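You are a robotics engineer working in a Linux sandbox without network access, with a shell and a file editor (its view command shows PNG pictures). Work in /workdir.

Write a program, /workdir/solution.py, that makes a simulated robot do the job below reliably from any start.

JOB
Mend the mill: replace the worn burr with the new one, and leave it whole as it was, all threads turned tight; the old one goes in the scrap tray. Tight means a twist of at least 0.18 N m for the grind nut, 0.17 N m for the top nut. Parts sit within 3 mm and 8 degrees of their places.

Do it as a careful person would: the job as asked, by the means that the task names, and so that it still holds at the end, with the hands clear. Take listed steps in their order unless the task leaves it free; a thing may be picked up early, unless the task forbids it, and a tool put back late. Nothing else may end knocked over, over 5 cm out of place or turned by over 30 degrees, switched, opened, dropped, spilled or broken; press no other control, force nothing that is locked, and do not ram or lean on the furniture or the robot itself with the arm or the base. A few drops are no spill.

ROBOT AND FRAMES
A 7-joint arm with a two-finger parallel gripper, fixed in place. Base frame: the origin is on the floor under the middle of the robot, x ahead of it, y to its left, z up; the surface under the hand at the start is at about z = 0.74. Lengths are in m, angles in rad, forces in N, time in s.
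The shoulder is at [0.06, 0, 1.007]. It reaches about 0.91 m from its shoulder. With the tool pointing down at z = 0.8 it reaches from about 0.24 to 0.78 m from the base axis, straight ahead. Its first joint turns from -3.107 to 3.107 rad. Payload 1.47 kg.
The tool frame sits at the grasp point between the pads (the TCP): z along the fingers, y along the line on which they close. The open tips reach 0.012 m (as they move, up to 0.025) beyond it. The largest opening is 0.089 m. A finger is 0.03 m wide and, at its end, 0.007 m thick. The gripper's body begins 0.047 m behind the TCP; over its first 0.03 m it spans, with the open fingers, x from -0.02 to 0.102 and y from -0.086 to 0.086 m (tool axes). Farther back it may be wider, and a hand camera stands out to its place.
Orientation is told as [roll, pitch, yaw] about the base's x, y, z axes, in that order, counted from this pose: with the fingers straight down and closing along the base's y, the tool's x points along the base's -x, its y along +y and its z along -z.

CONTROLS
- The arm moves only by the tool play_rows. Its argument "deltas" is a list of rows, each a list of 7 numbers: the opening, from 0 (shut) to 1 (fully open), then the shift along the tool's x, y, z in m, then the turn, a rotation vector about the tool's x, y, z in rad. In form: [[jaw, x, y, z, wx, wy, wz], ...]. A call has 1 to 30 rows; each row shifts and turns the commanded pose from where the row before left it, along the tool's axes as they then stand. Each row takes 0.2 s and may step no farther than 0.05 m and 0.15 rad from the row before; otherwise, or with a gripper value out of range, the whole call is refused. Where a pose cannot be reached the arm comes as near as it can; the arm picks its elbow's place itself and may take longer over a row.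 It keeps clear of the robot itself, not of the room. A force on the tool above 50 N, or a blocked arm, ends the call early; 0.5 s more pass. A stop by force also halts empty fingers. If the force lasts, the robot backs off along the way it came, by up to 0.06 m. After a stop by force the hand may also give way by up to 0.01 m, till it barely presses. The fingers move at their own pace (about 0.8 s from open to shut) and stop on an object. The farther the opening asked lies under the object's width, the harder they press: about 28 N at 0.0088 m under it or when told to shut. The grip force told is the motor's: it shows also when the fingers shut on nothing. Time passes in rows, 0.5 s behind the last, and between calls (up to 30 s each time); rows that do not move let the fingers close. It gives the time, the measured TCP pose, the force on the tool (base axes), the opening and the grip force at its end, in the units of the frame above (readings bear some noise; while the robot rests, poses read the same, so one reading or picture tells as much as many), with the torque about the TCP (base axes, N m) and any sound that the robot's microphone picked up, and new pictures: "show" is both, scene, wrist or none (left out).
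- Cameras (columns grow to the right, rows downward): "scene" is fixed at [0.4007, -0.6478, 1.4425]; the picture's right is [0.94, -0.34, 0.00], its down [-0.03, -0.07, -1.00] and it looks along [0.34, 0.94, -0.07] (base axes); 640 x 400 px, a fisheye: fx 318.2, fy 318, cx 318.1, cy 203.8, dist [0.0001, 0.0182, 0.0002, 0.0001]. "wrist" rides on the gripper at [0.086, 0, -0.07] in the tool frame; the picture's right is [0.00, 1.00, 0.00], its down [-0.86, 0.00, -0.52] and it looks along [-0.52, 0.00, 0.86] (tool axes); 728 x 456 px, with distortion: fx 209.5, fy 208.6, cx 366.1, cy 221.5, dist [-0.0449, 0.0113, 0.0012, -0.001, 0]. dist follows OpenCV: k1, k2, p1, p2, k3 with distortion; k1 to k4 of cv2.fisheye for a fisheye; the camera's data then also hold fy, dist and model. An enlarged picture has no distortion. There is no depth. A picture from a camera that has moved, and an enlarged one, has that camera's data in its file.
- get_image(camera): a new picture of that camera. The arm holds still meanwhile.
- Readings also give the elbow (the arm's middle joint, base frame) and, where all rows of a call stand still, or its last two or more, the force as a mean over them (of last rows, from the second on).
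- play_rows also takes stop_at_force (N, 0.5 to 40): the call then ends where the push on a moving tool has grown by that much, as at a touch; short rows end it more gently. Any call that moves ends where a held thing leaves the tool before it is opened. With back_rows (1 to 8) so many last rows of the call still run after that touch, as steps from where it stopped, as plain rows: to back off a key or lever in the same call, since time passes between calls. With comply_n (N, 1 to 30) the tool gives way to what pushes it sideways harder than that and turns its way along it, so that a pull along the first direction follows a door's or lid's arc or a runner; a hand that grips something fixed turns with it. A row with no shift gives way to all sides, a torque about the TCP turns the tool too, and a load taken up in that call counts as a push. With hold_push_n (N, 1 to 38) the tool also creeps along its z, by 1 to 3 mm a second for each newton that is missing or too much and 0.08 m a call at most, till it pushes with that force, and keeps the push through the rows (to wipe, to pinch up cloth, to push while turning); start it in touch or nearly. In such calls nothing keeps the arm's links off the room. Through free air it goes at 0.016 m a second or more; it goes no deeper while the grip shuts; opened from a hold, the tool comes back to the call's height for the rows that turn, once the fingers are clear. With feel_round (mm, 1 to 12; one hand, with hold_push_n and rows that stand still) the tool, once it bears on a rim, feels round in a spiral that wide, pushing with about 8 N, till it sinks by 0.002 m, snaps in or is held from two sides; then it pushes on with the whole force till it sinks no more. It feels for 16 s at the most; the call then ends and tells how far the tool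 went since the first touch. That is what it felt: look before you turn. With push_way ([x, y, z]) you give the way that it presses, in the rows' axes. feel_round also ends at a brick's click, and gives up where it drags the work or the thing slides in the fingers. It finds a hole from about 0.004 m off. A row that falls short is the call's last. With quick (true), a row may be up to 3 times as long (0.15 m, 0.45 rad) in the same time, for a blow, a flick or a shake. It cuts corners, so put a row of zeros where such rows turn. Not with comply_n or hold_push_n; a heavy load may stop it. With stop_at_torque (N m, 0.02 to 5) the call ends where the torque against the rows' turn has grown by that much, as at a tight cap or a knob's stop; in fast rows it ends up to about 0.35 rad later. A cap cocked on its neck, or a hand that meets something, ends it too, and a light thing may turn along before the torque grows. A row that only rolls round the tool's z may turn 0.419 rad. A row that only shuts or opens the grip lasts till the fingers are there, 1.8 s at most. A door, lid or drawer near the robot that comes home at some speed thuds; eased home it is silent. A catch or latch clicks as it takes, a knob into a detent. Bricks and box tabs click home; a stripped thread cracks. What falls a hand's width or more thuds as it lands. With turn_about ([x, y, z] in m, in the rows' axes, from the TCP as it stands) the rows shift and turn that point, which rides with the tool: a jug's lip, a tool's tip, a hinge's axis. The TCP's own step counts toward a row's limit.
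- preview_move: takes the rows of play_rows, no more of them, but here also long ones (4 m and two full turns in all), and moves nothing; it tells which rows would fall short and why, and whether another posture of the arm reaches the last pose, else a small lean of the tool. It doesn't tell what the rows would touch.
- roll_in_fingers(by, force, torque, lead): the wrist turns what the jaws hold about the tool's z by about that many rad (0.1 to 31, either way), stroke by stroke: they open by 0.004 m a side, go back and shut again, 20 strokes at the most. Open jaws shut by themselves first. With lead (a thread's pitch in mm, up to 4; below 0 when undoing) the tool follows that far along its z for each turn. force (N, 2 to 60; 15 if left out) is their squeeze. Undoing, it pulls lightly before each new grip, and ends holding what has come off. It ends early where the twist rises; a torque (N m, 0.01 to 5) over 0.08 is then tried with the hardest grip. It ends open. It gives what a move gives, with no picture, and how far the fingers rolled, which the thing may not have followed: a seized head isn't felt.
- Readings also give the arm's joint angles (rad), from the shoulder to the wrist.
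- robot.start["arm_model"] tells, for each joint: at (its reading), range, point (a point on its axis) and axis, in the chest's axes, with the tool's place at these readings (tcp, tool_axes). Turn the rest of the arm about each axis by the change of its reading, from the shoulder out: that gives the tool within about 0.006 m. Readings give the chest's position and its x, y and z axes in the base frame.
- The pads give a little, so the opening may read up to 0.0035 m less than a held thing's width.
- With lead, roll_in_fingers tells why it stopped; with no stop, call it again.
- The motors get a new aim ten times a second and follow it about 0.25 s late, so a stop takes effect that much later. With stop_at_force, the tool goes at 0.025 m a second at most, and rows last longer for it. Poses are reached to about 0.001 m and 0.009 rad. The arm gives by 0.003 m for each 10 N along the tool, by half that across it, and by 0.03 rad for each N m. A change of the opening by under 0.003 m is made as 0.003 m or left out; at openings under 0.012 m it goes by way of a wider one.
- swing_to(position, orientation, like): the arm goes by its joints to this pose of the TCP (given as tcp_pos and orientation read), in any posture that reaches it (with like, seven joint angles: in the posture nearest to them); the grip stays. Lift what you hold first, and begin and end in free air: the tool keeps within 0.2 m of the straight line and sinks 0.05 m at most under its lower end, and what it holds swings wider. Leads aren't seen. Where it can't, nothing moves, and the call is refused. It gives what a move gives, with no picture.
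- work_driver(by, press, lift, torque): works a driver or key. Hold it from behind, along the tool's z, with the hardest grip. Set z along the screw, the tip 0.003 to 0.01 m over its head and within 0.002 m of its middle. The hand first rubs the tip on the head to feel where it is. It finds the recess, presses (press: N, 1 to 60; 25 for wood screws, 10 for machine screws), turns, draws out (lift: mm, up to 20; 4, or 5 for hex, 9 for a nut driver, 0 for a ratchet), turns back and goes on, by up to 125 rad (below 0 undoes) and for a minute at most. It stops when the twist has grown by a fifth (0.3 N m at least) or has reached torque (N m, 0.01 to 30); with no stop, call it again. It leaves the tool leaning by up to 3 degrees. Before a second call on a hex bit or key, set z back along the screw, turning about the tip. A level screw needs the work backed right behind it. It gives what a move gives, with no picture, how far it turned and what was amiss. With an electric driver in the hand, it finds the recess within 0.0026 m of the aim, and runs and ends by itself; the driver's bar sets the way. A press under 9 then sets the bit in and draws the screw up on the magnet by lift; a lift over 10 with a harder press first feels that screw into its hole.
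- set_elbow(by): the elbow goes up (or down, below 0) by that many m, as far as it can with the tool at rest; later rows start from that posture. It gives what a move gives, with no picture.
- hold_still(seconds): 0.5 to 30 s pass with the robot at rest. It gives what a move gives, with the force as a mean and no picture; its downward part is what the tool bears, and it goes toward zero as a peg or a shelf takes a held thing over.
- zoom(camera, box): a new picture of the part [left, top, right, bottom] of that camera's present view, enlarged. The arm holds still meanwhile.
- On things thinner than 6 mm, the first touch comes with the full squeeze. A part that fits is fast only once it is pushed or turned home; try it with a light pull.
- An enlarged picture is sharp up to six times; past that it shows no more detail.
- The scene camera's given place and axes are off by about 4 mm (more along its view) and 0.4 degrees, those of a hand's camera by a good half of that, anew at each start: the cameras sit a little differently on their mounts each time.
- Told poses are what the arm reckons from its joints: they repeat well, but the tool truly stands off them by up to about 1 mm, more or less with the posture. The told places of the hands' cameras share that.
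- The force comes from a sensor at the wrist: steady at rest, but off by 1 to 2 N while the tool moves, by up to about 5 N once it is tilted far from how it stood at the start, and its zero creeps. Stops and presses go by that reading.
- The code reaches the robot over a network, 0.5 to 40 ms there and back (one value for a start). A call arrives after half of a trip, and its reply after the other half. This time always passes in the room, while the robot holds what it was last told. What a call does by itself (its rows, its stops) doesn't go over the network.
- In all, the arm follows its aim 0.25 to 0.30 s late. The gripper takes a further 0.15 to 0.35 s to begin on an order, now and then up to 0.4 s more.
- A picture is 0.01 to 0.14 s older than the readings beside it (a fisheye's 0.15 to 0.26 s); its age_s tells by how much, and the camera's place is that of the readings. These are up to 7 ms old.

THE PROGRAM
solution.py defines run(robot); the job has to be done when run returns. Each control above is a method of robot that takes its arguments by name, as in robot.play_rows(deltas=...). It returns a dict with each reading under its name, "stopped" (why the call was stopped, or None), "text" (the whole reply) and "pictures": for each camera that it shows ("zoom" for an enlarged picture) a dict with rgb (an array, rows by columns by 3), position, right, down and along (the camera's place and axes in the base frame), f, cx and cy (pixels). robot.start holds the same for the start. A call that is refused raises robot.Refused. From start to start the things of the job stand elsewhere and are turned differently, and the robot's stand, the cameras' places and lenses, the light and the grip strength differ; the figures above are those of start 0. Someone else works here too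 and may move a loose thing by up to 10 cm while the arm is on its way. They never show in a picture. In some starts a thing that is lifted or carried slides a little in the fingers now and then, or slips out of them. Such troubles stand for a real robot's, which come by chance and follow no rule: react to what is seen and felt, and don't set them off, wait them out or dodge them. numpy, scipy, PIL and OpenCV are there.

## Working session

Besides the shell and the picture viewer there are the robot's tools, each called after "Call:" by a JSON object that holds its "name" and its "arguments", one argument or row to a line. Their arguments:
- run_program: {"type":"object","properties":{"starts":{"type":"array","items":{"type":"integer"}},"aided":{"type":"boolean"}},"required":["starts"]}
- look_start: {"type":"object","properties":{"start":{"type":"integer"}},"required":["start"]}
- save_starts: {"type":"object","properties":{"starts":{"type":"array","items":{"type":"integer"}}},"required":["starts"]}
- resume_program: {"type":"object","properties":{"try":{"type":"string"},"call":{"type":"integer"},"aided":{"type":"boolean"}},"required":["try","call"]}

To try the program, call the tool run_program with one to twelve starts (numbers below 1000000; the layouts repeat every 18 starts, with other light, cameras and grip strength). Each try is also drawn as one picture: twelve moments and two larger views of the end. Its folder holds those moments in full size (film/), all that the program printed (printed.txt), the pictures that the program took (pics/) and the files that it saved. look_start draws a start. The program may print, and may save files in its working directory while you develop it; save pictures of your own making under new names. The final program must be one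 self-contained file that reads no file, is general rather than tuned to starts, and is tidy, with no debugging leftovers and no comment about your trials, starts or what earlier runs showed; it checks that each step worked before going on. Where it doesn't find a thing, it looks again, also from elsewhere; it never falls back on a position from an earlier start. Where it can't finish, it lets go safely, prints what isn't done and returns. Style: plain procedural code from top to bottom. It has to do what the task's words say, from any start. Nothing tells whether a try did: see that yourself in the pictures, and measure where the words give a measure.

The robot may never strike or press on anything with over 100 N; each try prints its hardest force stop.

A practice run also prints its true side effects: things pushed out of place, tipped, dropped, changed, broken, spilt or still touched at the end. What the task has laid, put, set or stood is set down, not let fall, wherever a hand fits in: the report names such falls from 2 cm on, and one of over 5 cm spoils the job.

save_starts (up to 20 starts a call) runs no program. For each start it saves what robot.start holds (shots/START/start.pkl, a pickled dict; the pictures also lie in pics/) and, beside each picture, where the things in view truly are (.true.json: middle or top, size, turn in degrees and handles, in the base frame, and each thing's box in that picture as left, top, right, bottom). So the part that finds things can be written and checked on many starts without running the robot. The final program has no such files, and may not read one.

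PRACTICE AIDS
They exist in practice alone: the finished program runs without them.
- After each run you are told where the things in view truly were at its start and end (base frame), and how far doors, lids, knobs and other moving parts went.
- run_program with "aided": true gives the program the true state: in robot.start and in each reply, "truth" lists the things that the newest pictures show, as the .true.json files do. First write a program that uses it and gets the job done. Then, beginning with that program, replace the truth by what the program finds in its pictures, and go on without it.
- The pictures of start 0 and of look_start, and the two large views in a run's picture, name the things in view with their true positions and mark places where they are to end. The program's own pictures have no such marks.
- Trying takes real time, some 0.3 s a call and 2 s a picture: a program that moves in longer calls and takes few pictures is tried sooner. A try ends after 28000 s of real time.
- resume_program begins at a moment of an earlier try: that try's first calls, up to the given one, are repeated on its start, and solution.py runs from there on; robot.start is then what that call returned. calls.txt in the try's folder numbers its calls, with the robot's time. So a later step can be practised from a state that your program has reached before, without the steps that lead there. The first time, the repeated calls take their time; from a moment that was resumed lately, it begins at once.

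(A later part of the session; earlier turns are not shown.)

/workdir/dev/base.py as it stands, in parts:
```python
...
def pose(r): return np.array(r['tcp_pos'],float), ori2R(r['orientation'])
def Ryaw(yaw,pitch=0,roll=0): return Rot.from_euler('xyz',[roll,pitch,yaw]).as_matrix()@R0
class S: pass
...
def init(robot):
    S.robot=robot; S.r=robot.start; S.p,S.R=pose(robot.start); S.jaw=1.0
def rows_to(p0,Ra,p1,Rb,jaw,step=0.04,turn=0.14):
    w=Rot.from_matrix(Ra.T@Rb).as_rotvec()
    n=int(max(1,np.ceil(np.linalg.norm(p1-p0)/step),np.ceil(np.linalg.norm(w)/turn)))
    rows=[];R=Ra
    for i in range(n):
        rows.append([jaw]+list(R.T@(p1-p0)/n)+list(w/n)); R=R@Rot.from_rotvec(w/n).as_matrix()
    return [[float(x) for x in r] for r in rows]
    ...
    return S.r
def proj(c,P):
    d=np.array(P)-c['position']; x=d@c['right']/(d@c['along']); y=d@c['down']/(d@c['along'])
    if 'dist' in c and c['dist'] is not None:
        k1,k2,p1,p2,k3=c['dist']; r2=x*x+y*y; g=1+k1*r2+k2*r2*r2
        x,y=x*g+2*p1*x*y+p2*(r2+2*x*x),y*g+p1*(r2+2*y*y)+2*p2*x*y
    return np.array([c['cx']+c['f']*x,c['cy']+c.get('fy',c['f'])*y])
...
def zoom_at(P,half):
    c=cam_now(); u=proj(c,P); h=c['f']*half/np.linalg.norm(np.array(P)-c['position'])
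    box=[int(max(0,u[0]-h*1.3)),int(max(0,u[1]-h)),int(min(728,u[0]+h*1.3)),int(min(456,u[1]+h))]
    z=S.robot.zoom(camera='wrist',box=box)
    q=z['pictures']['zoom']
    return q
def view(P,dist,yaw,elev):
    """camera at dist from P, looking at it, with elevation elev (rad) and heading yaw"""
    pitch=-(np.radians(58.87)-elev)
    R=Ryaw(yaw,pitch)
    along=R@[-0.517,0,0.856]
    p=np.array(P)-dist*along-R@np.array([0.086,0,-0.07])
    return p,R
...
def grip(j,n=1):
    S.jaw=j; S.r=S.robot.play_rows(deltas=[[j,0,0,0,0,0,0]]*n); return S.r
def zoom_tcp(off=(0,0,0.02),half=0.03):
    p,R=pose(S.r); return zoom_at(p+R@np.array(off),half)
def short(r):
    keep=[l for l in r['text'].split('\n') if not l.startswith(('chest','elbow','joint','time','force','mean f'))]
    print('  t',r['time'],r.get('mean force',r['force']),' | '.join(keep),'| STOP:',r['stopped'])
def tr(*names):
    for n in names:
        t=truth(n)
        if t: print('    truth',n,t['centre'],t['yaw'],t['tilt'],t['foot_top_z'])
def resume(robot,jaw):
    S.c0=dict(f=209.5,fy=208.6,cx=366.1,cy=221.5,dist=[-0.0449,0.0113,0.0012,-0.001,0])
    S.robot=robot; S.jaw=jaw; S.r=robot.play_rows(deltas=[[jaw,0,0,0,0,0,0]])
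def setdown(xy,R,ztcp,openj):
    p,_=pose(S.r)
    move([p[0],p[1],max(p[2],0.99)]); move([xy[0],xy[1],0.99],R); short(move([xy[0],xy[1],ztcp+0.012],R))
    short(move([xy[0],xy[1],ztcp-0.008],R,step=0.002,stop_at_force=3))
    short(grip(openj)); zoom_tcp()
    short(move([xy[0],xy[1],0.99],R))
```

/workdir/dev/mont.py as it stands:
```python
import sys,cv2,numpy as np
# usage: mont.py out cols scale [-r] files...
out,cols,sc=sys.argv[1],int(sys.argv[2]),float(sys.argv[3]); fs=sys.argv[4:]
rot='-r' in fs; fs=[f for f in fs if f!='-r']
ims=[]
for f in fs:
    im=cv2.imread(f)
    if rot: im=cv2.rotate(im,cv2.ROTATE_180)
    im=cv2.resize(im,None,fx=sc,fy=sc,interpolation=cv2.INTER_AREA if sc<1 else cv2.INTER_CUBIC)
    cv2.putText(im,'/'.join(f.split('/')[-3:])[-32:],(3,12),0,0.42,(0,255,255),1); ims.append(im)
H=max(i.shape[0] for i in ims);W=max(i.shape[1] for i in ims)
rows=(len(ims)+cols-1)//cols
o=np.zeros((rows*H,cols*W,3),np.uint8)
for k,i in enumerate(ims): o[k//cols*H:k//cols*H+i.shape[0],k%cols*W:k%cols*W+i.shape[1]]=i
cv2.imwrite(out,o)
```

```bash
cd /workdir; python3 - <<'E'
s=open('dev/base.py').read()
a=s.index('def rows_to'); b=s.index('def proj')
new='''def wrap(a): return (a+np.pi)%(2*np.pi)-np.pi
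def azim(p): return np.arctan2(p[1],p[0]-0.06)
def split(R):
    """R = tilt * Ryaw(yaw)"""
    z=R[:,2]; ax=np.cross([0,0,-1],z); n=np.linalg.norm(ax)
    t=ax/n*np.arctan2(n,-z[2]) if n>1e-9 else np.zeros(3)
    U=Rot.from_rotvec(-t).as_matrix()@R
    return t,np.arctan2(-U[1,0],-U[0,0])
def join(t,yaw): return Rot.from_rotvec(t).as_matrix()@Ryaw(yaw)
def rows_to(p0,Ra,p1,Rb,jaw,step=0.04,turn=0.14):
    ta,ya=split(Ra); tb,yb=split(Rb)
    q7=S.r['joint angles'][6]+wrap(azim(p1)-azim(p0))
    dy=q7-wrap(q7-(yb-ya))
    n=int(max(1,np.ceil(np.linalg.norm(p1-p0)/step),np.ceil(np.hypot(dy,np.linalg.norm(tb-ta))/turn)))
    rows=[];R=Ra
    for i in range(1,n+1):
        Rn=join(ta+(tb-ta)*i/n,ya+dy*i/n)
        rows.append([jaw]+list(R.T@(p1-p0)/n)+list(Rot.from_matrix(R.T@Rn).as_rotvec())); R=Rn
    return [[float(x) for x in r] for r in rows]
def move(p,R=None,jaw=None,step=0.04,turn=0.13,**kw):
    if jaw is not None: S.jaw=jaw
    S.p,S.R=pose(S.r)
    if R is None: R=S.R
    rows=rows_to(S.p,S.R,np.array(p,float),R,S.jaw,step,turn)
    for i in range(0,len(rows),30):
        S.r=S.robot.play_rows(deltas=rows[i:i+30],**kw)
        if S.r['stopped']: break
        if 'out of reach' in S.r['text']: print(S.r['text']); raise RuntimeError('reach')
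    return S.r
def swing(p,yaw):
    az=azim(p)
    S.r=S.robot.swing_to(position=[float(x) for x in p],orientation=[0,0,float(wrap(yaw))],like=[float(az),0.0,0,1.5,0,1.5,float(wrap(np.pi+az-yaw))])
    return S.r
'''
s=s[:a]+new+s[b:]
s=s.replace("startswith(('chest','elbow','joint','time','force','mean f'))","startswith(('chest','elbow','joints','time','force','mean f','gripper_f'))").replace("' | '.join(keep)","' '.join(keep).replace('tcp_pos:','p').replace('orientation:','o').replace('torque:','T').replace('finger_gap:','gap').replace('joint angles:','q').replace(', ',' ')")
open('dev/base.py','w').write(s)
E
cat dev/base.py > solution.py; cat >> solution.py <<'E'
import time
def run(robot):
    init(robot)
    M=np.array([0.635,-0.17,0.0]); Y=Ryaw(np.pi/2)
    short(swing([0.5,-0.13,1.12],np.pi/2))
    r=move(M+[0,0,1.0],Y,jaw=0.42); short(r)
    for i in range(3): short(move(M+[0,0,0.9375],Y,step=0.02))
    short(grip(0.0))
    t0=time.time()
    # own strokes
    short(grip(0.40))
    def roll(a,dz,j,**kw):
        n=int(np.ceil(abs(a)/0.41)); S.r=robot.play_rows(deltas=[[j,0,0,dz/n,0,0,a/n]]*n,**kw); return S.r
    q7=S.r['joint angles'][6]
    short(roll(2.8-q7,0,0.40))
    for k in range(8):
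        short(grip(0.0))
        try:
            short(roll(-5.6,-5.6/6.283*0.001,0.0))
        except robot.Refused as e:
            print(e); short(roll(-5.6,0,0.0))
        if k==7: break
        short(grip(0.40))
        short(roll(5.6,0,0.40))
    print(time.time()-t0)
    p,R=pose(S.r)
    short(move(p+[0,0,0.003],R,step=0.001,stop_at_force=4,show='wrist')); tr('top nut','mill crank','hand coffee mill')
E
```

```text
(no output)
```

Call:
{"name": "run_program", "arguments": {
  "starts": [0],
  "aided": true
}}

```text
start 0: the program ran to its end; ended at 83 s after 39 calls; force stops 0; side effects: mill nut is still touched; picture: runs/006_start0/film.png
truly, at the start (base frame, m): new burr middle [0.682, -0.027, 0.757], turned -99.0 degrees; bearing bridge middle [0.635, -0.17, 0.874], turned -90.0 degrees; mill crank middle [0.66, -0.206, 0.917], turned -55.0 degrees; grind nut middle [0.635, -0.17, 0.889], turned -90.0 degrees; top nut middle [0.635, -0.17, 0.92], turned -90.0 degrees; worn burr middle [0.635, -0.17, 0.848], turned -90.0 degrees; mill scrap top [0.665, -0.43, 0.744], turned -90.0 degrees; hand coffee mill middle [0.635, -0.17, 0.831], turned -90.0 degrees
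truly, at the end (base frame, m): new burr middle [0.682, -0.027, 0.757], turned -99.0 degrees; bearing bridge middle [0.635, -0.17, 0.874], turned -90.0 degrees; mill crank middle [0.657, -0.209, 0.914], turned -60.0 degrees; grind nut middle [0.635, -0.17, 0.889], turned -90.0 degrees; top nut middle [0.635, -0.169, 0.931], turned -40.0 degrees; worn burr middle [0.635, -0.17, 0.848], turned -90.0 degrees; mill scrap top [0.665, -0.43, 0.744], turned -90.0 degrees; hand coffee mill middle [0.635, -0.17, 0.831], turned -90.0 degrees; coffee mill drawer middle [0.624, -0.17, 0.77], slid to 0.0 (shut 0.0, open 0.06); scrap tray middle [0.665, -0.43, 0.752], turned -90.0 degrees; leaflet middle [0.895, 0.12, 0.873], turned -85.0 degrees
truly, parts that move: coffee mill drawer slides from 0 (shut) to 60 (open) mm: 0 at the start, 0 to 0 on the way, 0 at the end
 [-0.07 0.02 -0.01] gap 0.0248 q [-0.754 0.531 0.616 1.485 -0.318 1.225 -2.608] | STOP: None
  t 54.8 [-0.66, -0.71, 0.0] p [0.6355 -0.1691 0.9453] o [0.0 -0.002 -0.632] T [-0.02 -0.01 0.0] gap 0.0356 q [-0.752 0.531 0.616 1.485 -0.316 1.223 -2.604] | STOP: None
  t 58.4 [-0.1, 0.4, 0.3] p [0.6351 -0.1696 0.9457] o [0.003 -0.005 0.045] T [-0.06 -0.01 0.0] gap 0.0356 q [-0.068 0.469 -0.283 1.494 0.141 1.196 2.723] | STOP: None
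  t 59.7 [0.06, -0.22, 0.23] p [0.6351 -0.17 0.9448] o [0.002 -0.005 0.043] T [-0.09 -0.05 -0.02] gap 0.0245 q [-0.068 0.469 -0.283 1.496 0.14 1.192 2.724] | STOP: None
  t 63.1 [-1.7, -2.3, 0.1] p [0.6353 -0.17 0.9458] o [0.0 -0.002 -0.632] T [0.02 -0.05 -0.02] gap 0.0245 q [-0.747 0.529 0.607 1.484 -0.312 1.225 -2.609] | STOP: None
  t 64.2 [-0.67, -0.64, -0.81] p [0.6357 -0.1691 0.9469] o [-0.002 -0.004 -0.632] T [-0.01 -0.02 0.01] gap 0.0356 q [-0.745 0.527 0.606 1.48 -0.312 1.229 -2.608] | STOP: None
  t 67.6 [-0.2, 0.2, 0.1] p [0.6348 -0.1696 0.9471] o [0.002 -0.007 0.045] T [-0.03 -0.03 0.0] gap 0.0356 q [-0.098 0.461 -0.243 1.497 0.119 1.192 2.737] | STOP: None
  t 68.7 [-0.02, -0.4, 0.1] p [0.6348 -0.17 0.9471] o [0.0 -0.007 0.044] T [-0.04 -0.04 -0.01] gap 0.0248 q [-0.098 0.461 -0.243 1.497 0.119 1.19 2.737] | STOP: None
  t 72.2 [-0.7, -0.7, -0.1] p [0.635 -0.1696 0.9477] o [0.002 -0.007 -0.632] T [-0.02 0.01 0.01] gap 0.0248 q [-0.744 0.52 0.6 1.487 -0.305 1.222 -2.613] | STOP: None
  t 73.3 [-0.33, -0.21, 0.09] p [0.6351 -0.1696 0.9477] o [0.002 -0.007 -0.632] T [0.0 -0.02 0.0] gap 0.036 q [-0.744 0.52 0.6 1.487 -0.305 1.222 -2.613] | STOP: None
  t 76.7 [-0.2, 0.1, 0.0] p [0.635 -0.1696 0.9479] o [-0.002 -0.005 0.047] T [-0.01 -0.03 0.01] gap 0.036 q [-0.063 0.466 -0.288 1.494 0.138 1.197 2.724] | STOP: None
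  t 77.8 [-0.19, 0.01, 0.13] p [0.635 -0.1697 0.9479] o [-0.004 -0.005 0.049] T [-0.03 -0.02 0.0] gap 0.0248 q [-0.063 0.466 -0.286 1.492 0.136 1.197 2.724] | STOP: None
  t 81.4 [0.0, -0.2, 0.0] p [0.6349 -0.1696 0.949] o [0.004 0.0 -0.633] T [-0.03 -0.01 0.01] gap 0.0248 q [-0.742 0.522 0.597 1.478 -0.3 1.232 -2.615] | STOP: None
124.08411526679993
  t 82.7 [-0.2, 0.2, -0.5] p [0.6348 -0.1695 0.9526] o [0.003 -0.002 -0.636] T [-0.03 -0.01 0.01] gap 0.0248 q [-0.742 0.518 0.597 1.475 -0.297 1.237 -2.615] | STOP: None
    truth top nut [0.635, -0.169, 0.931] -40.0 0 [0.921, 0.94]
    truth mill crank [0.657, -0.209, 0.914] -60.0 5 [0.891, 0.936]
    truth hand coffee mill [0.635, -0.17, 0.831] -90.0 0 [0.74, 0.922]
```

```bash
cd /workdir; head -12 runs/006_start0/printed.txt
```

```text
  t 2.8 [0.0, 0.1, 0.2] p [0.5002 -0.1301 1.1201] o [-0.002 -0.002 1.571] T [-0.02 0.0 0.0] gap 0.0887 q [-0.368 -0.051 0.079 1.66 0.005 1.532 1.281] | STOP: None
  t 5.1 [0.0, 0.1, 0.2] p [0.6346 -0.1693 1.0004] o [-0.002 -0.002 1.569] T [-0.01 0.0 0.0] gap 0.0373 q [-0.279 0.438 -0.01 1.363 0.005 1.34 1.283] | STOP: None
  t 6.4 [-0.1, -0.1, 0.2] p [0.6348 -0.1702 0.9377] o [0.005 0.007 1.569] T [0.01 -0.02 0.01] gap 0.0373 q [-0.271 0.464 -0.017 1.503 0.0 1.176 1.285] | STOP: None
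  t 8.0 [-0.2, 0.2, 0.1] p [0.6348 -0.1715 0.9361] o [0.002 -0.002 1.569] T [-0.02 -0.03 0.01] gap 0.0373 q [-0.278 0.468 -0.016 1.501 0.009 1.175 1.276] | STOP: None
  t 8.7 [0.0, 0.0, 0.2] p [0.6351 -0.1691 0.9385] o [0.002 -0.002 1.578] T [0.0 0.0 0.0] gap 0.0373 q [-0.276 0.463 -0.014 1.503 0.009 1.178 1.272] | STOP: None
  t 10.1 [0.36, -0.02, 0.17] p [0.635 -0.169 0.938] o [-0.002 0.0 1.578] T [0.02 0.02 0.01] gap 0.0248 q [-0.276 0.461 -0.014 1.508 0.009 1.171 1.272] | STOP: None
  t 11.4 [0.1, 0.0, -0.01] p [0.635 -0.169 0.938] o [-0.002 0.0 1.578] T [0.02 0.0 0.0] gap 0.0353 q [-0.276 0.461 -0.014 1.508 0.009 1.171 1.272] | STOP: None
  t 12.8 [-0.1, 0.0, 0.3] p [0.6349 -0.1695 0.9379] o [0.0 -0.004 0.044] T [-0.01 -0.01 0.01] gap 0.0353 q [-0.075 0.473 -0.271 1.51 0.134 1.175 2.73] | STOP: None
  t 13.9 [0.05, -0.33, 0.13] p [0.635 -0.17 0.938] o [0.0 -0.004 0.044] T [-0.01 -0.01 -0.03] gap 0.0248 q [-0.077 0.473 -0.271 1.51 0.134 1.173 2.73] | STOP: None
  t 17.3 [-0.4, -2.8, -0.7] p [0.6349 -0.1699 0.9387] o [0.0 -0.003 -0.633] T [-0.02 -0.02 -0.01] gap 0.0248 q [-0.77 0.538 0.634 1.499 -0.332 1.21 -2.595] | STOP: None
  t 18.4 [-0.21, -0.97, -0.71] p [0.6355 -0.1687 0.9401] o [0.0 -0.003 -0.632] T [-0.02 0.0 0.0] gap 0.036 q [-0.768 0.538 0.634 1.497 -0.332 1.211 -2.595] | STOP: None
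  t 21.8 [-0.6, 0.3, -0.3] p [0.635 -0.1701 0.9389] o [0.0 -0.005 0.044] T [-0.02 -0.05 0.0] gap 0.036 q [-0.073 0.471 -0.274 1.508 0.136 1.175 2.726] | STOP: None
```

```bash
cd /workdir; cat dev/base.py > solution.py; cat >> solution.py <<'E'
import time
def run(robot):
    init(robot)
    swing([0.6,-0.13,1.05],np.pi/2)
    C=[np.array([0.6,-0.13,1.05]),Ryaw(np.pi/2)]
    def rep(tag,r):
        p,R=pose(r)
        print(tag,r['time'],'err mm',np.round((p-C[0])*1000,1),'mrad',np.round(Rot.from_matrix(R@C[1].T).as_rotvec()*1000,0),r['joint angles'])
    def go(tag,d,w=0,n=1,extra=0):
        rows=[]
        for i in range(n):
            rows.append([1.0]+[float(x) for x in C[1].T@np.array(d)/n]+[0,0,w/n]); C[0]=C[0]+np.array(d)/n; C[1]=C[1]@Rot.from_rotvec([0,0,w/n]).as_matrix()
        rep(tag,robot.play_rows(deltas=rows+[[1.0,0,0,0,0,0,0]]*extra))
    rep('swing',S.r)
    go('big',[0.035,-0.04,-0.05],0,3); rep('still',robot.hold_still(seconds=0.5)); go('zero',[0,0,0])
    for i in range(3): go('x+',[0.0003,0,0])
    for i in range(3): go('x-',[-0.0003,0,0])
    for i in range(3): go('y+',[0,0.0003,0])
    for i in range(3): go('y-',[0,-0.0003,0])
    go('z-',[0,0,-0.02],0,2); go('z-',[0,0,-0.01],0,4); go('z+',[0,0,0.03],0,2)
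    go('r',[0,0,0],0.8,2); go('r',[0,0,0],-4.1,10); rep('still',robot.hold_still(seconds=0.5)); go('r',[0,0,0],4.1,10,2); go('r',[0,0,0],-2,5)
    go('big',[-0.15,0.1,-0.15],0,5); rep('still',robot.hold_still(seconds=0.5));go('big',[0.15,-0.1,0.15],0,5,2);rep('still',robot.hold_still(seconds=1))
    t=time.time(); robot.hold_still(seconds=5); print('still5',time.time()-t)
    t=time.time(); robot.get_image(camera='wrist'); print('img',time.time()-t)
    t=time.time(); robot.zoom(camera='wrist',box=[300,200,420,276]); print('zoom',time.time()-t)
    t=time.time(); go('r',[0,0,0],2,20); print('rows4.5',time.time()-t)
E
```

```text
(no output)
```

Call:
{"name": "run_program", "arguments": {
  "starts": [0,1,2,3]
}}

```text
start 0: the program ran to its end; ended at 45 s after 32 calls; force stops 0; side effects: none; picture: runs/007_start0/film.png
truly, at the start (base frame, m): new burr middle [0.682, -0.027, 0.757], turned -99.0 degrees; bearing bridge middle [0.635, -0.17, 0.874], turned -90.0 degrees; mill crank middle [0.66, -0.206, 0.917], turned -55.0 degrees; grind nut middle [0.635, -0.17, 0.889], turned -90.0 degrees; top nut middle [0.635, -0.17, 0.92], turned -90.0 degrees; worn burr middle [0.635, -0.17, 0.848], turned -90.0 degrees; mill scrap top [0.665, -0.43, 0.744], turned -90.0 degrees; hand coffee mill middle [0.635, -0.17, 0.831], turned -90.0 degrees
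truly, at the end (base frame, m): new burr middle [0.682, -0.027, 0.757], turned -99.0 degrees; bearing bridge middle [0.635, -0.17, 0.874], turned -90.0 degrees; mill crank middle [0.66, -0.206, 0.917], turned -55.0 degrees; grind nut middle [0.635, -0.17, 0.889], turned -90.0 degrees; top nut middle [0.635, -0.17, 0.92], turned -90.0 degrees; worn burr middle [0.635, -0.17, 0.848], turned -90.0 degrees; mill scrap top [0.665, -0.43, 0.744], turned -90.0 degrees; hand coffee mill middle [0.635, -0.17, 0.831], turned -90.0 degrees; coffee mill drawer middle [0.624, -0.17, 0.77], slid to 0.0 (shut 0.0, open 0.06); scrap tray middle [0.665, -0.43, 0.752], turned -90.0 degrees; leaflet middle [0.895, 0.12, 0.873], turned -85.0 degrees
truly, parts that move: coffee mill drawer slides from 0 (shut) to 60 (open) mm: 0 at the start, 0 to 0 on the way, 0 at the end
d [-0. -2. -2.] [-0.269, 0.44, -0.026, 1.363, 0.012, 1.337, 1.279]
x+ 8.0 err mm [ 0.3 -0.2 -0.2] mrad [-0. -2. -2.] [-0.269, 0.443, -0.026, 1.358, 0.012, 1.339, 1.278]
x- 8.7 err mm [ 0.5 -0.2 -0.3] mrad [-0. -2. -2.] [-0.269, 0.443, -0.026, 1.358, 0.012, 1.339, 1.278]
x- 9.5 err mm [-0.4  0.2 -0.3] mrad [-0. -2. -2.] [-0.269, 0.44, -0.026, 1.365, 0.012, 1.337, 1.278]
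x- 10.2 err mm [-0.   0.1 -0.2] mrad [-0. -2. -2.] [-0.269, 0.44, -0.026, 1.363, 0.012, 1.337, 1.278]
y+ 11.0 err mm [-0.  -0.2 -0.2] mrad [-0. -2. -2.] [-0.269, 0.44, -0.026, 1.363, 0.012, 1.337, 1.278]
y+ 11.7 err mm [-0.  -0.5 -0.2] mrad [-0. -2. -2.] [-0.269, 0.44, -0.026, 1.363, 0.012, 1.337, 1.278]
y+ 12.5 err mm [ 0.5  0.3 -0.4] mrad [-0. -2. -2.] [-0.267, 0.44, -0.024, 1.363, 0.012, 1.337, 1.279]
y- 13.2 err mm [ 0.5  0.5 -0.4] mrad [-0. -2. -2.] [-0.267, 0.44, -0.024, 1.363, 0.012, 1.337, 1.279]
y- 14.0 err mm [ 0.2 -0.2 -0.4] mrad [-0. -2. -2.] [-0.269, 0.44, -0.026, 1.363, 0.012, 1.337, 1.278]
y- 14.7 err mm [ 0.2  0.2 -0.3] mrad [-0. -2. -2.] [-0.269, 0.44, -0.026, 1.363, 0.012, 1.337, 1.278]
z- 15.7 err mm [ 0.4  0.  -0.5] mrad [-0. -2. -2.] [-0.267, 0.443, -0.028, 1.414, 0.014, 1.283, 1.278]
z- 17.0 err mm [-0.   0.1 -0.3] mrad [-0. -2. -2.] [-0.267, 0.445, -0.028, 1.44, 0.014, 1.255, 1.278]
z+ 18.0 err mm [-0.2  0.3 -0.3] mrad [-0. -2. -2.] [-0.265, 0.438, -0.031, 1.367, 0.014, 1.337, 1.278]
r 18.9 err mm [-0.2 -0.5  0.5] mrad [-0. -3. -3.] [-0.173, 0.442, -0.155, 1.365, 0.068, 1.337, 2.046]
r 21.9 err mm [0.2 0.5 0.2] mrad [2. 0. 1.] [-0.607, 0.475, 0.438, 1.354, -0.199, 1.356, -1.902]
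still 22.9 err mm [0.2 0.4 0.4] mrad [0. 0. 0.] [-0.609, 0.473, 0.438, 1.356, -0.199, 1.356, -1.901]
r 25.9 err mm [-0.   0.1 -0.4] mrad [-0. -3.  0.] [-0.173, 0.442, -0.152, 1.368, 0.066, 1.335, 2.044]
r 27.4 err mm [0.2 0.2 0.2] mrad [ 1. -3.  4.] [-0.37, 0.442, 0.112, 1.363, -0.047, 1.339, 0.106]
big 29.7 err mm [ 0.5 -0.3  0.1] mrad [ 2. -1. -3.] [-0.314, 0.049, 0.15, 2.351, -0.009, 0.74, 0.215]
still 30.8 err mm [ 0.6 -0.3  0.1] mrad [ 2. -1. -3.] [-0.314, 0.049, 0.15, 2.351, -0.009, 0.74, 0.216]
big 33.5 err mm [-0.3  0.2 -0. ] mrad [ 2. -1. -1.] [-0.391, 0.443, 0.138, 1.361, -0.059, 1.34, 0.12]
still 35.0 err mm [-0.2  0.   0.1] mrad [ 2. -1. -1.] [-0.391, 0.443, 0.138, 1.361, -0.059, 1.34, 0.12]
still5 4.094970703125
img 2.3384814262390137
zoom 1.15926194190979
r 45.1 err mm [-0.   0.6  0.8] mrad [ 3. -4. -1.] [-0.161, 0.442, -0.169, 1.363, 0.079, 1.34, 2.04]
rows4.5 2.8834731578826904

start 1: the program ran to its end; ended at 43 s after 32 calls; force stops 0; side effects: none; picture: runs/007_start1/film.png
truly, at the start (base frame, m): new burr middle [0.52, 0.147, 0.757], turned 77.0 degrees; bearing bridge middle [0.635, 0.03, 0.874], turned -90.0 degrees; mill crank middle [0.66, -0.006, 0.917], turned -55.0 degrees; grind nut middle [0.635, 0.03, 0.889], turned -90.0 degrees; top nut middle [0.635, 0.03, 0.92], turned -90.0 degrees; worn burr middle [0.635, 0.03, 0.848], turned -90.0 degrees; mill scrap top [0.665, -0.23, 0.744], turned -90.0 degrees
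truly, at the end (base frame, m): new burr middle [0.52, 0.147, 0.757], turned 77.0 degrees; bearing bridge middle [0.635, 0.03, 0.874], turned -90.0 degrees; mill crank middle [0.66, -0.006, 0.917], turned -55.0 degrees; grind nut middle [0.635, 0.03, 0.889], turned -90.0 degrees; top nut middle [0.635, 0.03, 0.92], turned -90.0 degrees; worn burr middle [0.635, 0.03, 0.848], turned -90.0 degrees; mill scrap top [0.665, -0.23, 0.744], turned -90.0 degrees; scrap tray middle [0.665, -0.23, 0.752], turned -90.0 degrees; hand coffee mill middle [0.635, 0.03, 0.831], turned -90.0 degrees; coffee mill drawer middle [0.624, 0.03, 0.77], slid to 0.0 (shut 0.0, open 0.06)
truly, parts that move: coffee mill drawer slides from 0 (shut) to 60 (open) mm: 0 at the start, 0 to 0 on the way, 0 at the end
 mrad [-2.  2.  0.] [-0.26, 0.445, -0.033, 1.354, 0.014, 1.342, 1.278]
x+ 7.3 err mm [ 0.2  0.2 -0.4] mrad [-2.  2.  0.] [-0.26, 0.445, -0.033, 1.356, 0.014, 1.342, 1.278]
x- 8.1 err mm [ 0.5  0.2 -0.4] mrad [-2.  2.  0.] [-0.26, 0.445, -0.033, 1.356, 0.014, 1.342, 1.278]
x- 8.9 err mm [ 0.8  0.2 -0.4] mrad [-2.  2.  0.] [-0.26, 0.445, -0.033, 1.356, 0.014, 1.342, 1.278]
x- 9.7 err mm [-0.5  0.  -0.6] mrad [-2.  2.  0.] [-0.262, 0.44, -0.035, 1.363, 0.014, 1.339, 1.276]
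y+ 10.4 err mm [-0.4 -0.2 -0.4] mrad [-2.  2.  0.] [-0.262, 0.44, -0.035, 1.363, 0.014, 1.339, 1.276]
y+ 11.2 err mm [ 0.3  0.4 -0.4] mrad [-2.  2.  0.] [-0.26, 0.442, -0.033, 1.361, 0.014, 1.34, 1.278]
y+ 12.0 err mm [ 0.2  0.  -0.5] mrad [-2.  2.  0.] [-0.26, 0.442, -0.033, 1.361, 0.014, 1.34, 1.278]
y- 12.8 err mm [ 0.2  0.3 -0.4] mrad [-2.  2.  0.] [-0.26, 0.442, -0.033, 1.361, 0.014, 1.34, 1.278]
y- 13.6 err mm [ 0.2  0.6 -0.5] mrad [-2.  2.  0.] [-0.26, 0.442, -0.033, 1.361, 0.014, 1.34, 1.278]
y- 14.3 err mm [-0.4  0.  -0.7] mrad [-2.  2.  0.] [-0.262, 0.44, -0.035, 1.363, 0.014, 1.339, 1.276]
z- 15.3 err mm [ 0.1 -0.3 -0.8] mrad [-2.  2.  0.] [-0.26, 0.445, -0.037, 1.414, 0.014, 1.285, 1.274]
z- 16.7 err mm [-0.2 -0.1  0.2] mrad [-2.  2.  0.] [-0.26, 0.447, -0.037, 1.436, 0.016, 1.26, 1.274]
z+ 17.6 err mm [ 0.7 -0.1  0.2] mrad [-2. -0.  0.] [-0.257, 0.443, -0.038, 1.356, 0.016, 1.342, 1.276]
r 18.6 err mm [-0.   0.3 -0.1] mrad [ 0.  3. -5.] [-0.166, 0.447, -0.162, 1.358, 0.072, 1.344, 2.046]
r 21.2 err mm [-0.1  0.3  0.1] mrad [4. 3. 0.] [-0.611, 0.476, 0.443, 1.351, -0.201, 1.36, -1.901]
still 22.2 err mm [ 0.1  0.6 -0.2] mrad [ 2.  4. -4.] [-0.609, 0.478, 0.442, 1.351, -0.199, 1.361, -1.895]
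r 25.2 err mm [-0.   0.1 -0.2] mrad [-0. -3.  2.] [-0.178, 0.442, -0.148, 1.363, 0.066, 1.339, 2.042]
r 26.8 err mm [0.2 0.5 0.1] mrad [0. 0. 4.] [-0.372, 0.442, 0.115, 1.361, -0.051, 1.34, 0.11]
big 28.4 err mm [0.1 0.7 0.5] mrad [-3. -2. -1.] [-0.316, 0.045, 0.155, 2.356, -0.012, 0.738, 0.222]
still 29.4 err mm [ 0.4  0.4 -0. ] mrad [ 0.  0. -1.] [-0.316, 0.049, 0.155, 2.353, -0.012, 0.742, 0.22]
big 31.3 err mm [-0.2  0.2 -0.3] mrad [ 0.  0. -1.] [-0.356, 0.442, 0.093, 1.363, -0.04, 1.34, 0.11]
still 32.9 err mm [-0.3  0.3 -0.2] mrad [ 0.  0. -1.] [-0.356, 0.44, 0.093, 1.363, -0.04, 1.339, 0.11]
still5 2.9866127967834473
img 1.964390754699707
zoom 0.7808957099914551
r 43.0 err mm [0.1 0.1 0.1] mrad [ 1. -1.  4.] [-0.164, 0.445, -0.166, 1.361, 0.075, 1.34, 2.037]
rows4.5 3.0364325046539307

start 2: the program ran to its end; ended at 46 s after 32 calls; force stops 0; side effects: none; picture: runs/007_start2/film.png
truly, at the start (base frame, m): new burr middle [0.613, 0.283, 0.757], turned 37.0 degrees; bearing bridge middle [0.635, 0.08, 0.874], turned -90.0 degrees; mill crank middle [0.66, 0.044, 0.917], turned -55.0 degrees; grind nut middle [0.635, 0.08, 0.889], turned -90.0 degrees; top nut middle [0.635, 0.08, 0.92], turned -90.0 degrees; worn burr middle [0.635, 0.08, 0.848], turned -90.0 degrees; mill scrap top [0.665, -0.18, 0.744], turned -90.0 degrees
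truly, at the end (base frame, m): new burr middle [0.613, 0.283, 0.757], turned 37.0 degrees; bearing bridge middle [0.635, 0.08, 0.874], turned -90.0 degrees; mill crank middle [0.66, 0.044, 0.917], turned -55.0 degrees; grind nut middle [0.635, 0.08, 0.889], turned -90.0 degrees; top nut middle [0.635, 0.08, 0.92], turned -90.0 degrees; worn burr middle [0.635, 0.08, 0.848], turned -90.0 degrees; mill scrap top [0.665, -0.18, 0.744], turned -90.0 degrees; scrap tray middle [0.665, -0.18, 0.752], turned -90.0 degrees; hand coffee mill middle [0.635, 0.08, 0.831], turned -90.0 degrees; coffee mill drawer middle [0.624, 0.08, 0.77], slid to 0.0 (shut 0.0, open 0.06)
truly, parts that move: coffee mill drawer slides from 0 (shut) to 60 (open) mm: 0 at the start, 0 to 0 on the way, 0 at the end
2.] [-0.265, 0.442, -0.028, 1.361, 0.01, 1.339, 1.276]
x+ 10.0 err mm [ 0.5  0.3 -0.2] mrad [-2. -0.  2.] [-0.264, 0.445, -0.028, 1.356, 0.01, 1.34, 1.276]
x- 10.8 err mm [-0.4  0.4 -0.3] mrad [-2. -0.  2.] [-0.265, 0.442, -0.028, 1.361, 0.01, 1.339, 1.276]
x- 11.6 err mm [-0.   0.4 -0.2] mrad [-2. -0.  2.] [-0.265, 0.442, -0.028, 1.361, 0.01, 1.339, 1.276]
x- 12.3 err mm [ 0.3  0.4 -0.2] mrad [-2. -0.  2.] [-0.265, 0.442, -0.028, 1.361, 0.01, 1.339, 1.276]
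y+ 13.1 err mm [ 0.3  0.1 -0.2] mrad [-2. -0.  2.] [-0.265, 0.442, -0.028, 1.361, 0.01, 1.339, 1.276]
y+ 13.9 err mm [ 0.3 -0.2 -0.2] mrad [-2. -0.  2.] [-0.265, 0.442, -0.028, 1.361, 0.01, 1.339, 1.276]
y+ 14.6 err mm [ 0.3  0.4 -0.2] mrad [-2. -0.  2.] [-0.264, 0.44, -0.028, 1.363, 0.01, 1.339, 1.278]
y- 15.4 err mm [ 0.3  0.6 -0.2] mrad [-2. -0.  2.] [-0.264, 0.44, -0.028, 1.363, 0.01, 1.339, 1.278]
y- 16.2 err mm [ 0.4 -0.3 -0.1] mrad [-2. -0.  2.] [-0.265, 0.442, -0.03, 1.361, 0.01, 1.339, 1.276]
y- 16.9 err mm [ 0.4  0.2 -0.1] mrad [-2. -0.  2.] [-0.265, 0.442, -0.03, 1.361, 0.01, 1.339, 1.276]
z- 17.9 err mm [ 0.6  0.1 -0.1] mrad [-2. -0.  2.] [-0.264, 0.443, -0.031, 1.414, 0.012, 1.283, 1.274]
z- 19.3 err mm [ 0.2  0.1 -0.3] mrad [-2. -0.  2.] [-0.262, 0.447, -0.031, 1.438, 0.012, 1.257, 1.274]
z+ 20.2 err mm [-0.3  0.4 -0.1] mrad [-2. -0.  2.] [-0.26, 0.438, -0.035, 1.365, 0.014, 1.337, 1.274]
r 21.2 err mm [ 0.1 -0.2  0.5] mrad [ 0.  0. -5.] [-0.169, 0.445, -0.159, 1.36, 0.07, 1.342, 2.046]
r 23.8 err mm [-0.2 -0.8 -0.2] mrad [-1. -4.  5.] [-0.609, 0.469, 0.436, 1.363, -0.199, 1.347, -1.908]
still 24.8 err mm [-0.1 -0.4 -0.2] mrad [-3. -2.  0.] [-0.607, 0.469, 0.435, 1.363, -0.199, 1.349, -1.902]
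r 27.7 err mm [ 0.3 -0.4 -0. ] mrad [ 3. -0.  2.] [-0.178, 0.445, -0.148, 1.358, 0.068, 1.342, 2.04]
r 29.3 err mm [-0.2  0.8 -0.8] mrad [-3. -1.  4.] [-0.372, 0.44, 0.115, 1.367, -0.052, 1.335, 0.112]
big 30.9 err mm [0.3 0.2 0.3] mrad [-3. -4. -5.] [-0.316, 0.045, 0.154, 2.356, -0.016, 0.737, 0.225]
still 31.9 err mm [ 0.2  0.  -0.2] mrad [-3. -1. -4.] [-0.316, 0.047, 0.154, 2.354, -0.014, 0.738, 0.223]
big 33.9 err mm [-0.6  0.1 -0.3] mrad [-3. -1. -3.] [-0.354, 0.44, 0.091, 1.367, -0.042, 1.337, 0.112]
still 35.4 err mm [-0.7  0.2 -0.3] mrad [-3. -1. -3.] [-0.354, 0.438, 0.091, 1.368, -0.042, 1.335, 0.112]
still5 3.64670729637146
img 1.9541773796081543
zoom 1.06630277633667
r 45.5 err mm [0.1 0.3 0.3] mrad [ 2. -1. -3.] [-0.171, 0.445, -0.157, 1.36, 0.073, 1.344, 2.046]
rows4.5 3.6666109561920166

start 3: the program ran to its end; ended at 46 s after 32 calls; force stops 0; side effects: none; picture: runs/007_start3/film.png
truly, at the start (base frame, m): new burr middle [0.587, 0.193, 0.757], turned -77.0 degrees; bearing bridge middle [0.635, 0.03, 0.874], turned -90.0 degrees; mill crank middle [0.66, -0.006, 0.917], turned -55.0 degrees; grind nut middle [0.635, 0.03, 0.889], turned -90.0 degrees; top nut middle [0.635, 0.03, 0.92], turned -90.0 degrees; worn burr middle [0.635, 0.03, 0.848], turned -90.0 degrees; mill scrap top [0.665, -0.23, 0.744], turned -90.0 degrees; hand coffee mill middle [0.635, 0.03, 0.831], turned -90.0 degrees
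truly, at the end (base frame, m): new burr middle [0.587, 0.193, 0.757], turned -77.0 degrees; bearing bridge middle [0.635, 0.03, 0.874], turned -90.0 degrees; mill crank middle [0.66, -0.006, 0.917], turned -55.0 degrees; grind nut middle [0.635, 0.03, 0.889], turned -90.0 degrees; top nut middle [0.635, 0.03, 0.92], turned -90.0 degrees; worn burr middle [0.635, 0.03, 0.848], turned -90.0 degrees; mill scrap top [0.665, -0.23, 0.744], turned -90.0 degrees; scrap tray middle [0.665, -0.23, 0.752], turned -90.0 degrees; hand coffee mill middle [0.635, 0.03, 0.831], turned -90.0 degrees; coffee mill drawer middle [0.624, 0.03, 0.77], slid to 0.0 (shut 0.0, open 0.06)
truly, parts that move: coffee mill drawer slides from 0 (shut) to 60 (open) mm: 0 at the start, 0 to 0 on the way, 0 at the end
0.4] mrad [-2. -0.  1.] [-0.251, 0.442, -0.047, 1.361, 0.019, 1.34, 1.271]
x+ 10.5 err mm [ 0.1 -0.5  0.2] mrad [-2. -0.  1.] [-0.251, 0.445, -0.047, 1.354, 0.019, 1.342, 1.271]
x- 11.2 err mm [ 0.4 -0.4  0.1] mrad [-2. -0.  1.] [-0.251, 0.445, -0.047, 1.354, 0.019, 1.342, 1.271]
x- 12.0 err mm [-0.1  0.4  0.1] mrad [-2. -0.  1.] [-0.251, 0.442, -0.047, 1.361, 0.019, 1.34, 1.271]
x- 12.8 err mm [0.2 0.3 0.2] mrad [-2. -0.  1.] [-0.251, 0.442, -0.047, 1.36, 0.019, 1.34, 1.271]
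y+ 13.5 err mm [0.2 0.  0.1] mrad [-2. -0.  1.] [-0.251, 0.442, -0.047, 1.36, 0.019, 1.34, 1.271]
y+ 14.3 err mm [ 0.2 -0.3  0.1] mrad [-2. -0.  1.] [-0.251, 0.442, -0.047, 1.36, 0.019, 1.34, 1.271]
y+ 15.0 err mm [ 0.8  0.4 -0.1] mrad [-2. -0.  1.] [-0.25, 0.442, -0.047, 1.36, 0.019, 1.34, 1.272]
y- 15.8 err mm [ 0.7  0.5 -0.2] mrad [-2. -0.  1.] [-0.25, 0.442, -0.047, 1.36, 0.019, 1.34, 1.272]
y- 16.5 err mm [ 0.2 -0.3 -0.2] mrad [-2. -0.  1.] [-0.251, 0.442, -0.049, 1.361, 0.019, 1.34, 1.271]
y- 17.3 err mm [ 0.2  0.1 -0.2] mrad [-2. -0.  1.] [-0.251, 0.442, -0.047, 1.361, 0.019, 1.34, 1.271]
z- 18.2 err mm [0.5 0.1 0.1] mrad [-2. -0.  1.] [-0.25, 0.445, -0.049, 1.41, 0.021, 1.286, 1.269]
z- 19.6 err mm [ 0.3  0.1 -0.3] mrad [-2.  2.  1.] [-0.248, 0.449, -0.051, 1.436, 0.021, 1.258, 1.269]
z+ 20.5 err mm [-0.1  0.3 -0. ] mrad [-2. -0.  1.] [-0.248, 0.44, -0.052, 1.361, 0.023, 1.339, 1.269]
r 21.6 err mm [0.1 0.  0.4] mrad [-1. -1.  0.] [-0.155, 0.445, -0.176, 1.36, 0.077, 1.342, 2.039]
r 24.1 err mm [ 0.1  0.  -0. ] mrad [-1. -4.  2.] [-0.602, 0.469, 0.428, 1.361, -0.195, 1.347, -1.904]
still 25.1 err mm [ 0.1  0.  -0.1] mrad [-2. -2. -2.] [-0.6, 0.469, 0.426, 1.36, -0.194, 1.351, -1.901]
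r 28.1 err mm [0.9 0.3 0.3] mrad [-3.  0.  2.] [-0.164, 0.447, -0.162, 1.358, 0.07, 1.342, 2.04]
r 29.7 err mm [-0.3 -0.3 -0.6] mrad [-3. -3.  2.] [-0.363, 0.438, 0.101, 1.367, -0.045, 1.335, 0.106]
big 31.2 err mm [0.4 0.4 0.3] mrad [-4. -4. -3.] [-0.302, 0.045, 0.141, 2.356, -0.014, 0.735, 0.222]
still 32.2 err mm [ 0.1  0.3 -0.2] mrad [-3. -2. -3.] [-0.302, 0.047, 0.141, 2.356, -0.012, 0.737, 0.22]
big 34.2 err mm [-0.2  0.4 -0.1] mrad [-3. -2. -3.] [-0.394, 0.44, 0.143, 1.367, -0.065, 1.337, 0.124]
still 35.7 err mm [-0.3  0.5 -0.1] mrad [-3. -2. -3.] [-0.394, 0.44, 0.143, 1.368, -0.065, 1.335, 0.124]
still5 2.950901508331299
img 2.0539000034332275
zoom 0.976574182510376
r 45.8 err mm [0.3 0.  0.4] mrad [-1. -1.  1.] [-0.166, 0.445, -0.164, 1.361, 0.072, 1.34, 2.04]
rows4.5 3.2539074420928955
```

```bash
cd /workdir; ls runs
```

```text
002_start0
003_start0
004_start0
005_start0
006_start0
007_start0
007_start1
007_start2
007_start3
```

```bash
cd /workdir; python3 - <<'E'
s=open('dev/base.py').read()
a=s.index('def move('); b=s.index('def proj')
new='''def play(rows,**kw):
    rows=[[float(x) for x in r] for r in rows]
    S.r=S.robot.play_rows(deltas=rows,**kw); S.jaw=rows[-1][0]
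    if 'out of reach' in S.r['text']: print(S.r['text']); raise RuntimeError('reach')
    if S.r['stopped'] or 'hold_push_n' in kw or 'comply_n' in kw: S.p,S.R=pose(S.r)
    else:
        for r in rows: S.p=S.p+S.R@np.array(r[1:4]); S.R=S.R@Rot.from_rotvec(r[4:]).as_matrix()
    return S.r
def move(p,R=None,jaw=None,step=0.04,turn=0.13,**kw):
    if jaw is not None: S.jaw=jaw
    if R is None: R=S.R
    rows=rows_to(S.p,S.R,np.array(p,float),R,S.jaw,step,turn)
    for i in range(0,len(rows),30):
        play(rows[i:i+30],**kw)
        if S.r['stopped']: break
    return S.r
def swing(p,yaw):
    az=azim(p)
    S.r=S.robot.swing_to(position=[float(x) for x in p],orientation=[0,0,float(wrap(yaw))],like=[float(az),0.0,0,1.5,0,1.5,float(wrap(np.pi+az-yaw))])
    S.p=np.array(p,float); S.R=Ryaw(yaw)
    return S.r
def roll_rows(a,dz,j):
    n=int(np.ceil(abs(a)/0.41)); return [[j,0,0,dz/n,0,0,a/n]]*n
def psi():
    return wrap(np.pi+azim(S.p)-split(S.R)[1])
def err():
    p,R=pose(S.r); return np.round((p-S.p)*1000,1)
'''
s=s[:a]+new+s[b:]
s=s.replace("S.r=robot.play_rows(deltas=[[jaw,0,0,0,0,0,0]])","S.r=robot.play_rows(deltas=[[jaw,0,0,0,0,0,0]]); S.p,S.R=pose(S.r)")
a=s.index('def short(');b=s.index('def tr(')
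s=s[:a]+'''def short(r,tag=''):
    extra=[l for l in r['text'].split('\\n') if not l.startswith(('chest','elbow','joint','time','force','mean f','gripper_f','tcp_','orient','torque','finger_g'))]
    print(tag,'t',r['time'],'p',r['tcp_pos'],'err',err(),'F',r.get('mean force',r['force']),'T',r['torque'],'gap',r['finger_gap'],' '.join(extra))
'''+s[b:]
s=s.replace("S.jaw=j; S.r=S.robot.play_rows(deltas=[[j,0,0,0,0,0,0]]*n); return S.r","return play([[j,0,0,0,0,0,0]]*n)")
open('dev/base.py','w').write(s)
E
cat dev/base.py > solution.py; cat >> solution.py <<'E'
def run(robot):
    resume(robot,0)
    M=np.array([0.635,-0.17,0.0]); Y=Ryaw(np.pi/2)
    move(M+[0,0,0.99]); move(M+[0,0,0.99],Y); swing(M+[0,0,0.99],np.pi/2)
    setdown([0.47,-0.27],Y,0.74+0.023,0.5)
    p,R=view(M+[0,0,0.91],0.17,0.55,np.radians(20)); move(p+[0,0,0.1],R,jaw=1); move(p,R); zoom_at(M+[0,0,0.905],0.025); zoom_at(M+[0.02,-0.035,0.905],0.05)
    move(p+[0,0,0.1],R)
    Rc=Ryaw(np.radians(-60+180))
    move(M+[0,0,0.99],Rc,jaw=0.45); swing(M+[0,0,0.99],np.radians(120)); zoom_at(M+[0,0,0.91],0.02)
    short(move(M+[0,0,0.924],Rc,step=0.01)); short(grip(0)); zoom_tcp()
    short(move(M+[0,0,0.96],Rc,step=0.005,show='wrist')); tr('mill crank'); zoom_tcp()
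    setdown([0.47,-0.36],Rc,0.74+0.025,0.5)
    p,R=view(M+[0,0,0.91],0.17,0.5,np.radians(15)); move(p+[0,0,0.1],R,jaw=1); move(p,R); zoom_at(M+[0,0,0.905],0.025)
    move(p+[0,0,0.1],R)
    move(M+[0,0,0.99],Y,jaw=0.6); swing(M+[0,0,0.99],np.pi/2);zoom_at(M+[0,0,0.905],0.025)
    short(move(M+[0,0,0.9085],Y,step=0.01)); zoom_tcp()
    play(roll_rows(2.1-psi(),0,0.53))
    for i in range(14):
        short(play([[0,0,0,0,0,0,0]]+roll_rows(-4.1,-4.1/6.283*0.00125,0)+[[0,0,0,0,0,0,0]]*2),'turn')
        short(play([[0,0,0,-0.0015,0,0,0]]+[[0,0,0,0,0,0,0]]*3),'pull')
        if S.r['mean force'][2]>-2: break
        play([[0,0,0,0.0015,0,0,0],[0.53,0,0,0,0,0,0]]+roll_rows(4.1,0,0.53))
    zoom_tcp(); S.r=robot.get_image(camera='wrist'); tr('grind nut')
E
```

```text
(no output)
```

Call:
{"name": "resume_program", "arguments": {
  "try": "006_start0",
  "call": 39,
  "aided": true
}}

```text
start 0: the program ran to its end; ended at 145 s after 46 calls; force stops 0; side effects: mill wheel is still touched; picture: runs/008_start0/film.png
truly, at the start (base frame, m): new burr middle [0.682, -0.027, 0.757], turned -99.0 degrees; bearing bridge middle [0.635, -0.17, 0.874], turned -90.0 degrees; mill crank middle [0.66, -0.206, 0.917], turned -55.0 degrees; grind nut middle [0.635, -0.17, 0.889], turned -90.0 degrees; top nut middle [0.635, -0.17, 0.92], turned -90.0 degrees; worn burr middle [0.635, -0.17, 0.848], turned -90.0 degrees; mill scrap top [0.665, -0.43, 0.744], turned -90.0 degrees; hand coffee mill middle [0.635, -0.17, 0.831], turned -90.0 degrees
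truly, at the end (base frame, m): new burr middle [0.682, -0.027, 0.757], turned -99.0 degrees; bearing bridge middle [0.635, -0.17, 0.874], turned -90.0 degrees; mill crank middle [0.492, -0.398, 0.758], turned -60.0 degrees; grind nut middle [0.635, -0.17, 0.89], turned 145.0 degrees; top nut middle [0.47, -0.271, 0.749], turned 86.0 degrees; worn burr middle [0.635, -0.17, 0.848], turned -90.0 degrees; mill scrap top [0.665, -0.43, 0.744], turned -90.0 degrees; hand coffee mill middle [0.635, -0.17, 0.831], turned -90.0 degrees; coffee mill drawer middle [0.624, -0.17, 0.77], slid to 0.0 (shut 0.0, open 0.06); scrap tray middle [0.665, -0.43, 0.752], turned -90.0 degrees; leaflet middle [0.895, 0.12, 0.873], turned -85.0 degrees
truly, parts that move: coffee mill drawer slides from 0 (shut) to 60 (open) mm: 0 at the start, 0 to 0 on the way, 0 at the end
 t 96.7 p [0.4701, -0.2709, 0.775] err [ 0.1 -0.9  0. ] F [-0.3, 0.3, -0.2] T [-0.04, -0.03, -0.01] gap 0.0248 
 t 98.1 p [0.4698, -0.2707, 0.7711] err [0. 0. 0.] F [-0.6, 0.2, 0.6] T [0.01, -0.03, 0.0] gap 0.0248 stopped in row 4: the force on the tool changed by as much as was asked; the commanded pose now lies on the row's line, as far along as the tool got
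 t 99.5 p [0.4698, -0.2707, 0.7711] err [0. 0. 0.] F [-0.28, 0.08, 0.18] T [-0.01, -0.04, 0.0] gap 0.0439 
 t 101.2 p [0.4705, -0.2697, 0.9901] err [0.5 0.3 0.1] F [0.0, 0.0, 0.0] T [-0.01, 0.01, -0.01] gap 0.0439 
 t 112.1 p [0.6345, -0.1699, 0.9242] err [-0.5  0.1  0.2] F [-0.4, 0.1, 0.4] T [-0.02, -0.06, 0.0] gap 0.0403 
 t 113.4 p [0.6348, -0.1697, 0.9242] err [-0.2  0.3  0.2] F [0.32, 0.24, 0.09] T [0.02, -0.05, 0.0] gap 0.022 
 t 115.6 p [0.6349, -0.1701, 0.9609] err [-0.1 -0.1  0.9] F [-0.1, 0.0, -0.5] T [0.03, 0.02, -0.01] gap 0.022 
    truth mill crank [0.657, -0.21, 0.951] -60.0 5 [0.928, 0.973]
 t 120.2 p [0.4701, -0.3602, 0.7779] err [ 0.1 -0.2  0.9] F [-0.1, 0.1, -0.5] T [0.02, 0.0, -0.01] gap 0.022 
 t 122.6 p [0.4699, -0.3598, 0.7656] err [0. 0. 0.] F [-0.2, 0.2, 0.7] T [-0.02, -0.01, -0.01] gap 0.022 stopped in row 9: the force on the tool changed by as much as was asked; the commanded pose now lies on the row's line, as far along as the tool got
 t 123.9 p [0.4699, -0.3598, 0.7656] err [0. 0. 0.] F [-0.06, 0.14, 0.33] T [-0.02, 0.0, 0.0] gap 0.0439 
 t 126.5 p [0.4695, -0.3603, 0.9884] err [-0.5 -0.3 -1.6] F [-0.2, 0.2, 0.0] T [-0.03, -0.03, 0.0] gap 0.0439 
 t 139.1 p [0.6351, -0.1701, 0.909] err [ 0.1 -0.1  0.5] F [-0.4, 0.1, 0.5] T [-0.02, -0.06, -0.01] gap 0.0536 
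turn t 143.8 p [0.635, -0.1699, 0.9095] err [0.  0.1 0.2] F [-0.55, 0.23, 0.1] T [-0.11, -0.25, 0.02] gap 0.0347 
pull t 145.2 p [0.635, -0.1699, 0.9095] err [ 0.   0.1 -1.3] F [0.37, 0.09, -1.88] T [0.01, 0.2, -0.02] gap 0.0347 
    truth grind nut [0.635, -0.17, 0.89] 145.0 0 [0.884, 0.896]
```

```bash
cd /workdir; P=runs/008_start0/pics; ls $P | grep zoom.png | tr '\n' ' '; python3 dev/mont.py /tmp/b.png 2 0.85 -r $(ls $P/*zoom.png | tail -10 | sed -n '1p;2p;3p;5p;6p;7p;8p;9p'); tail -3 runs/008_start0/calls.txt
```

```text
066_zoom.png 071_zoom.png 072_zoom.png 077_zoom.png 080_zoom.png 083_zoom.png 090_zoom.png 095_zoom.png 100_zoom.png 102_zoom.png 107_zoom.png 83 145.2 s play_rows
84 145.2 s zoom
85 145.2 s get_image
```

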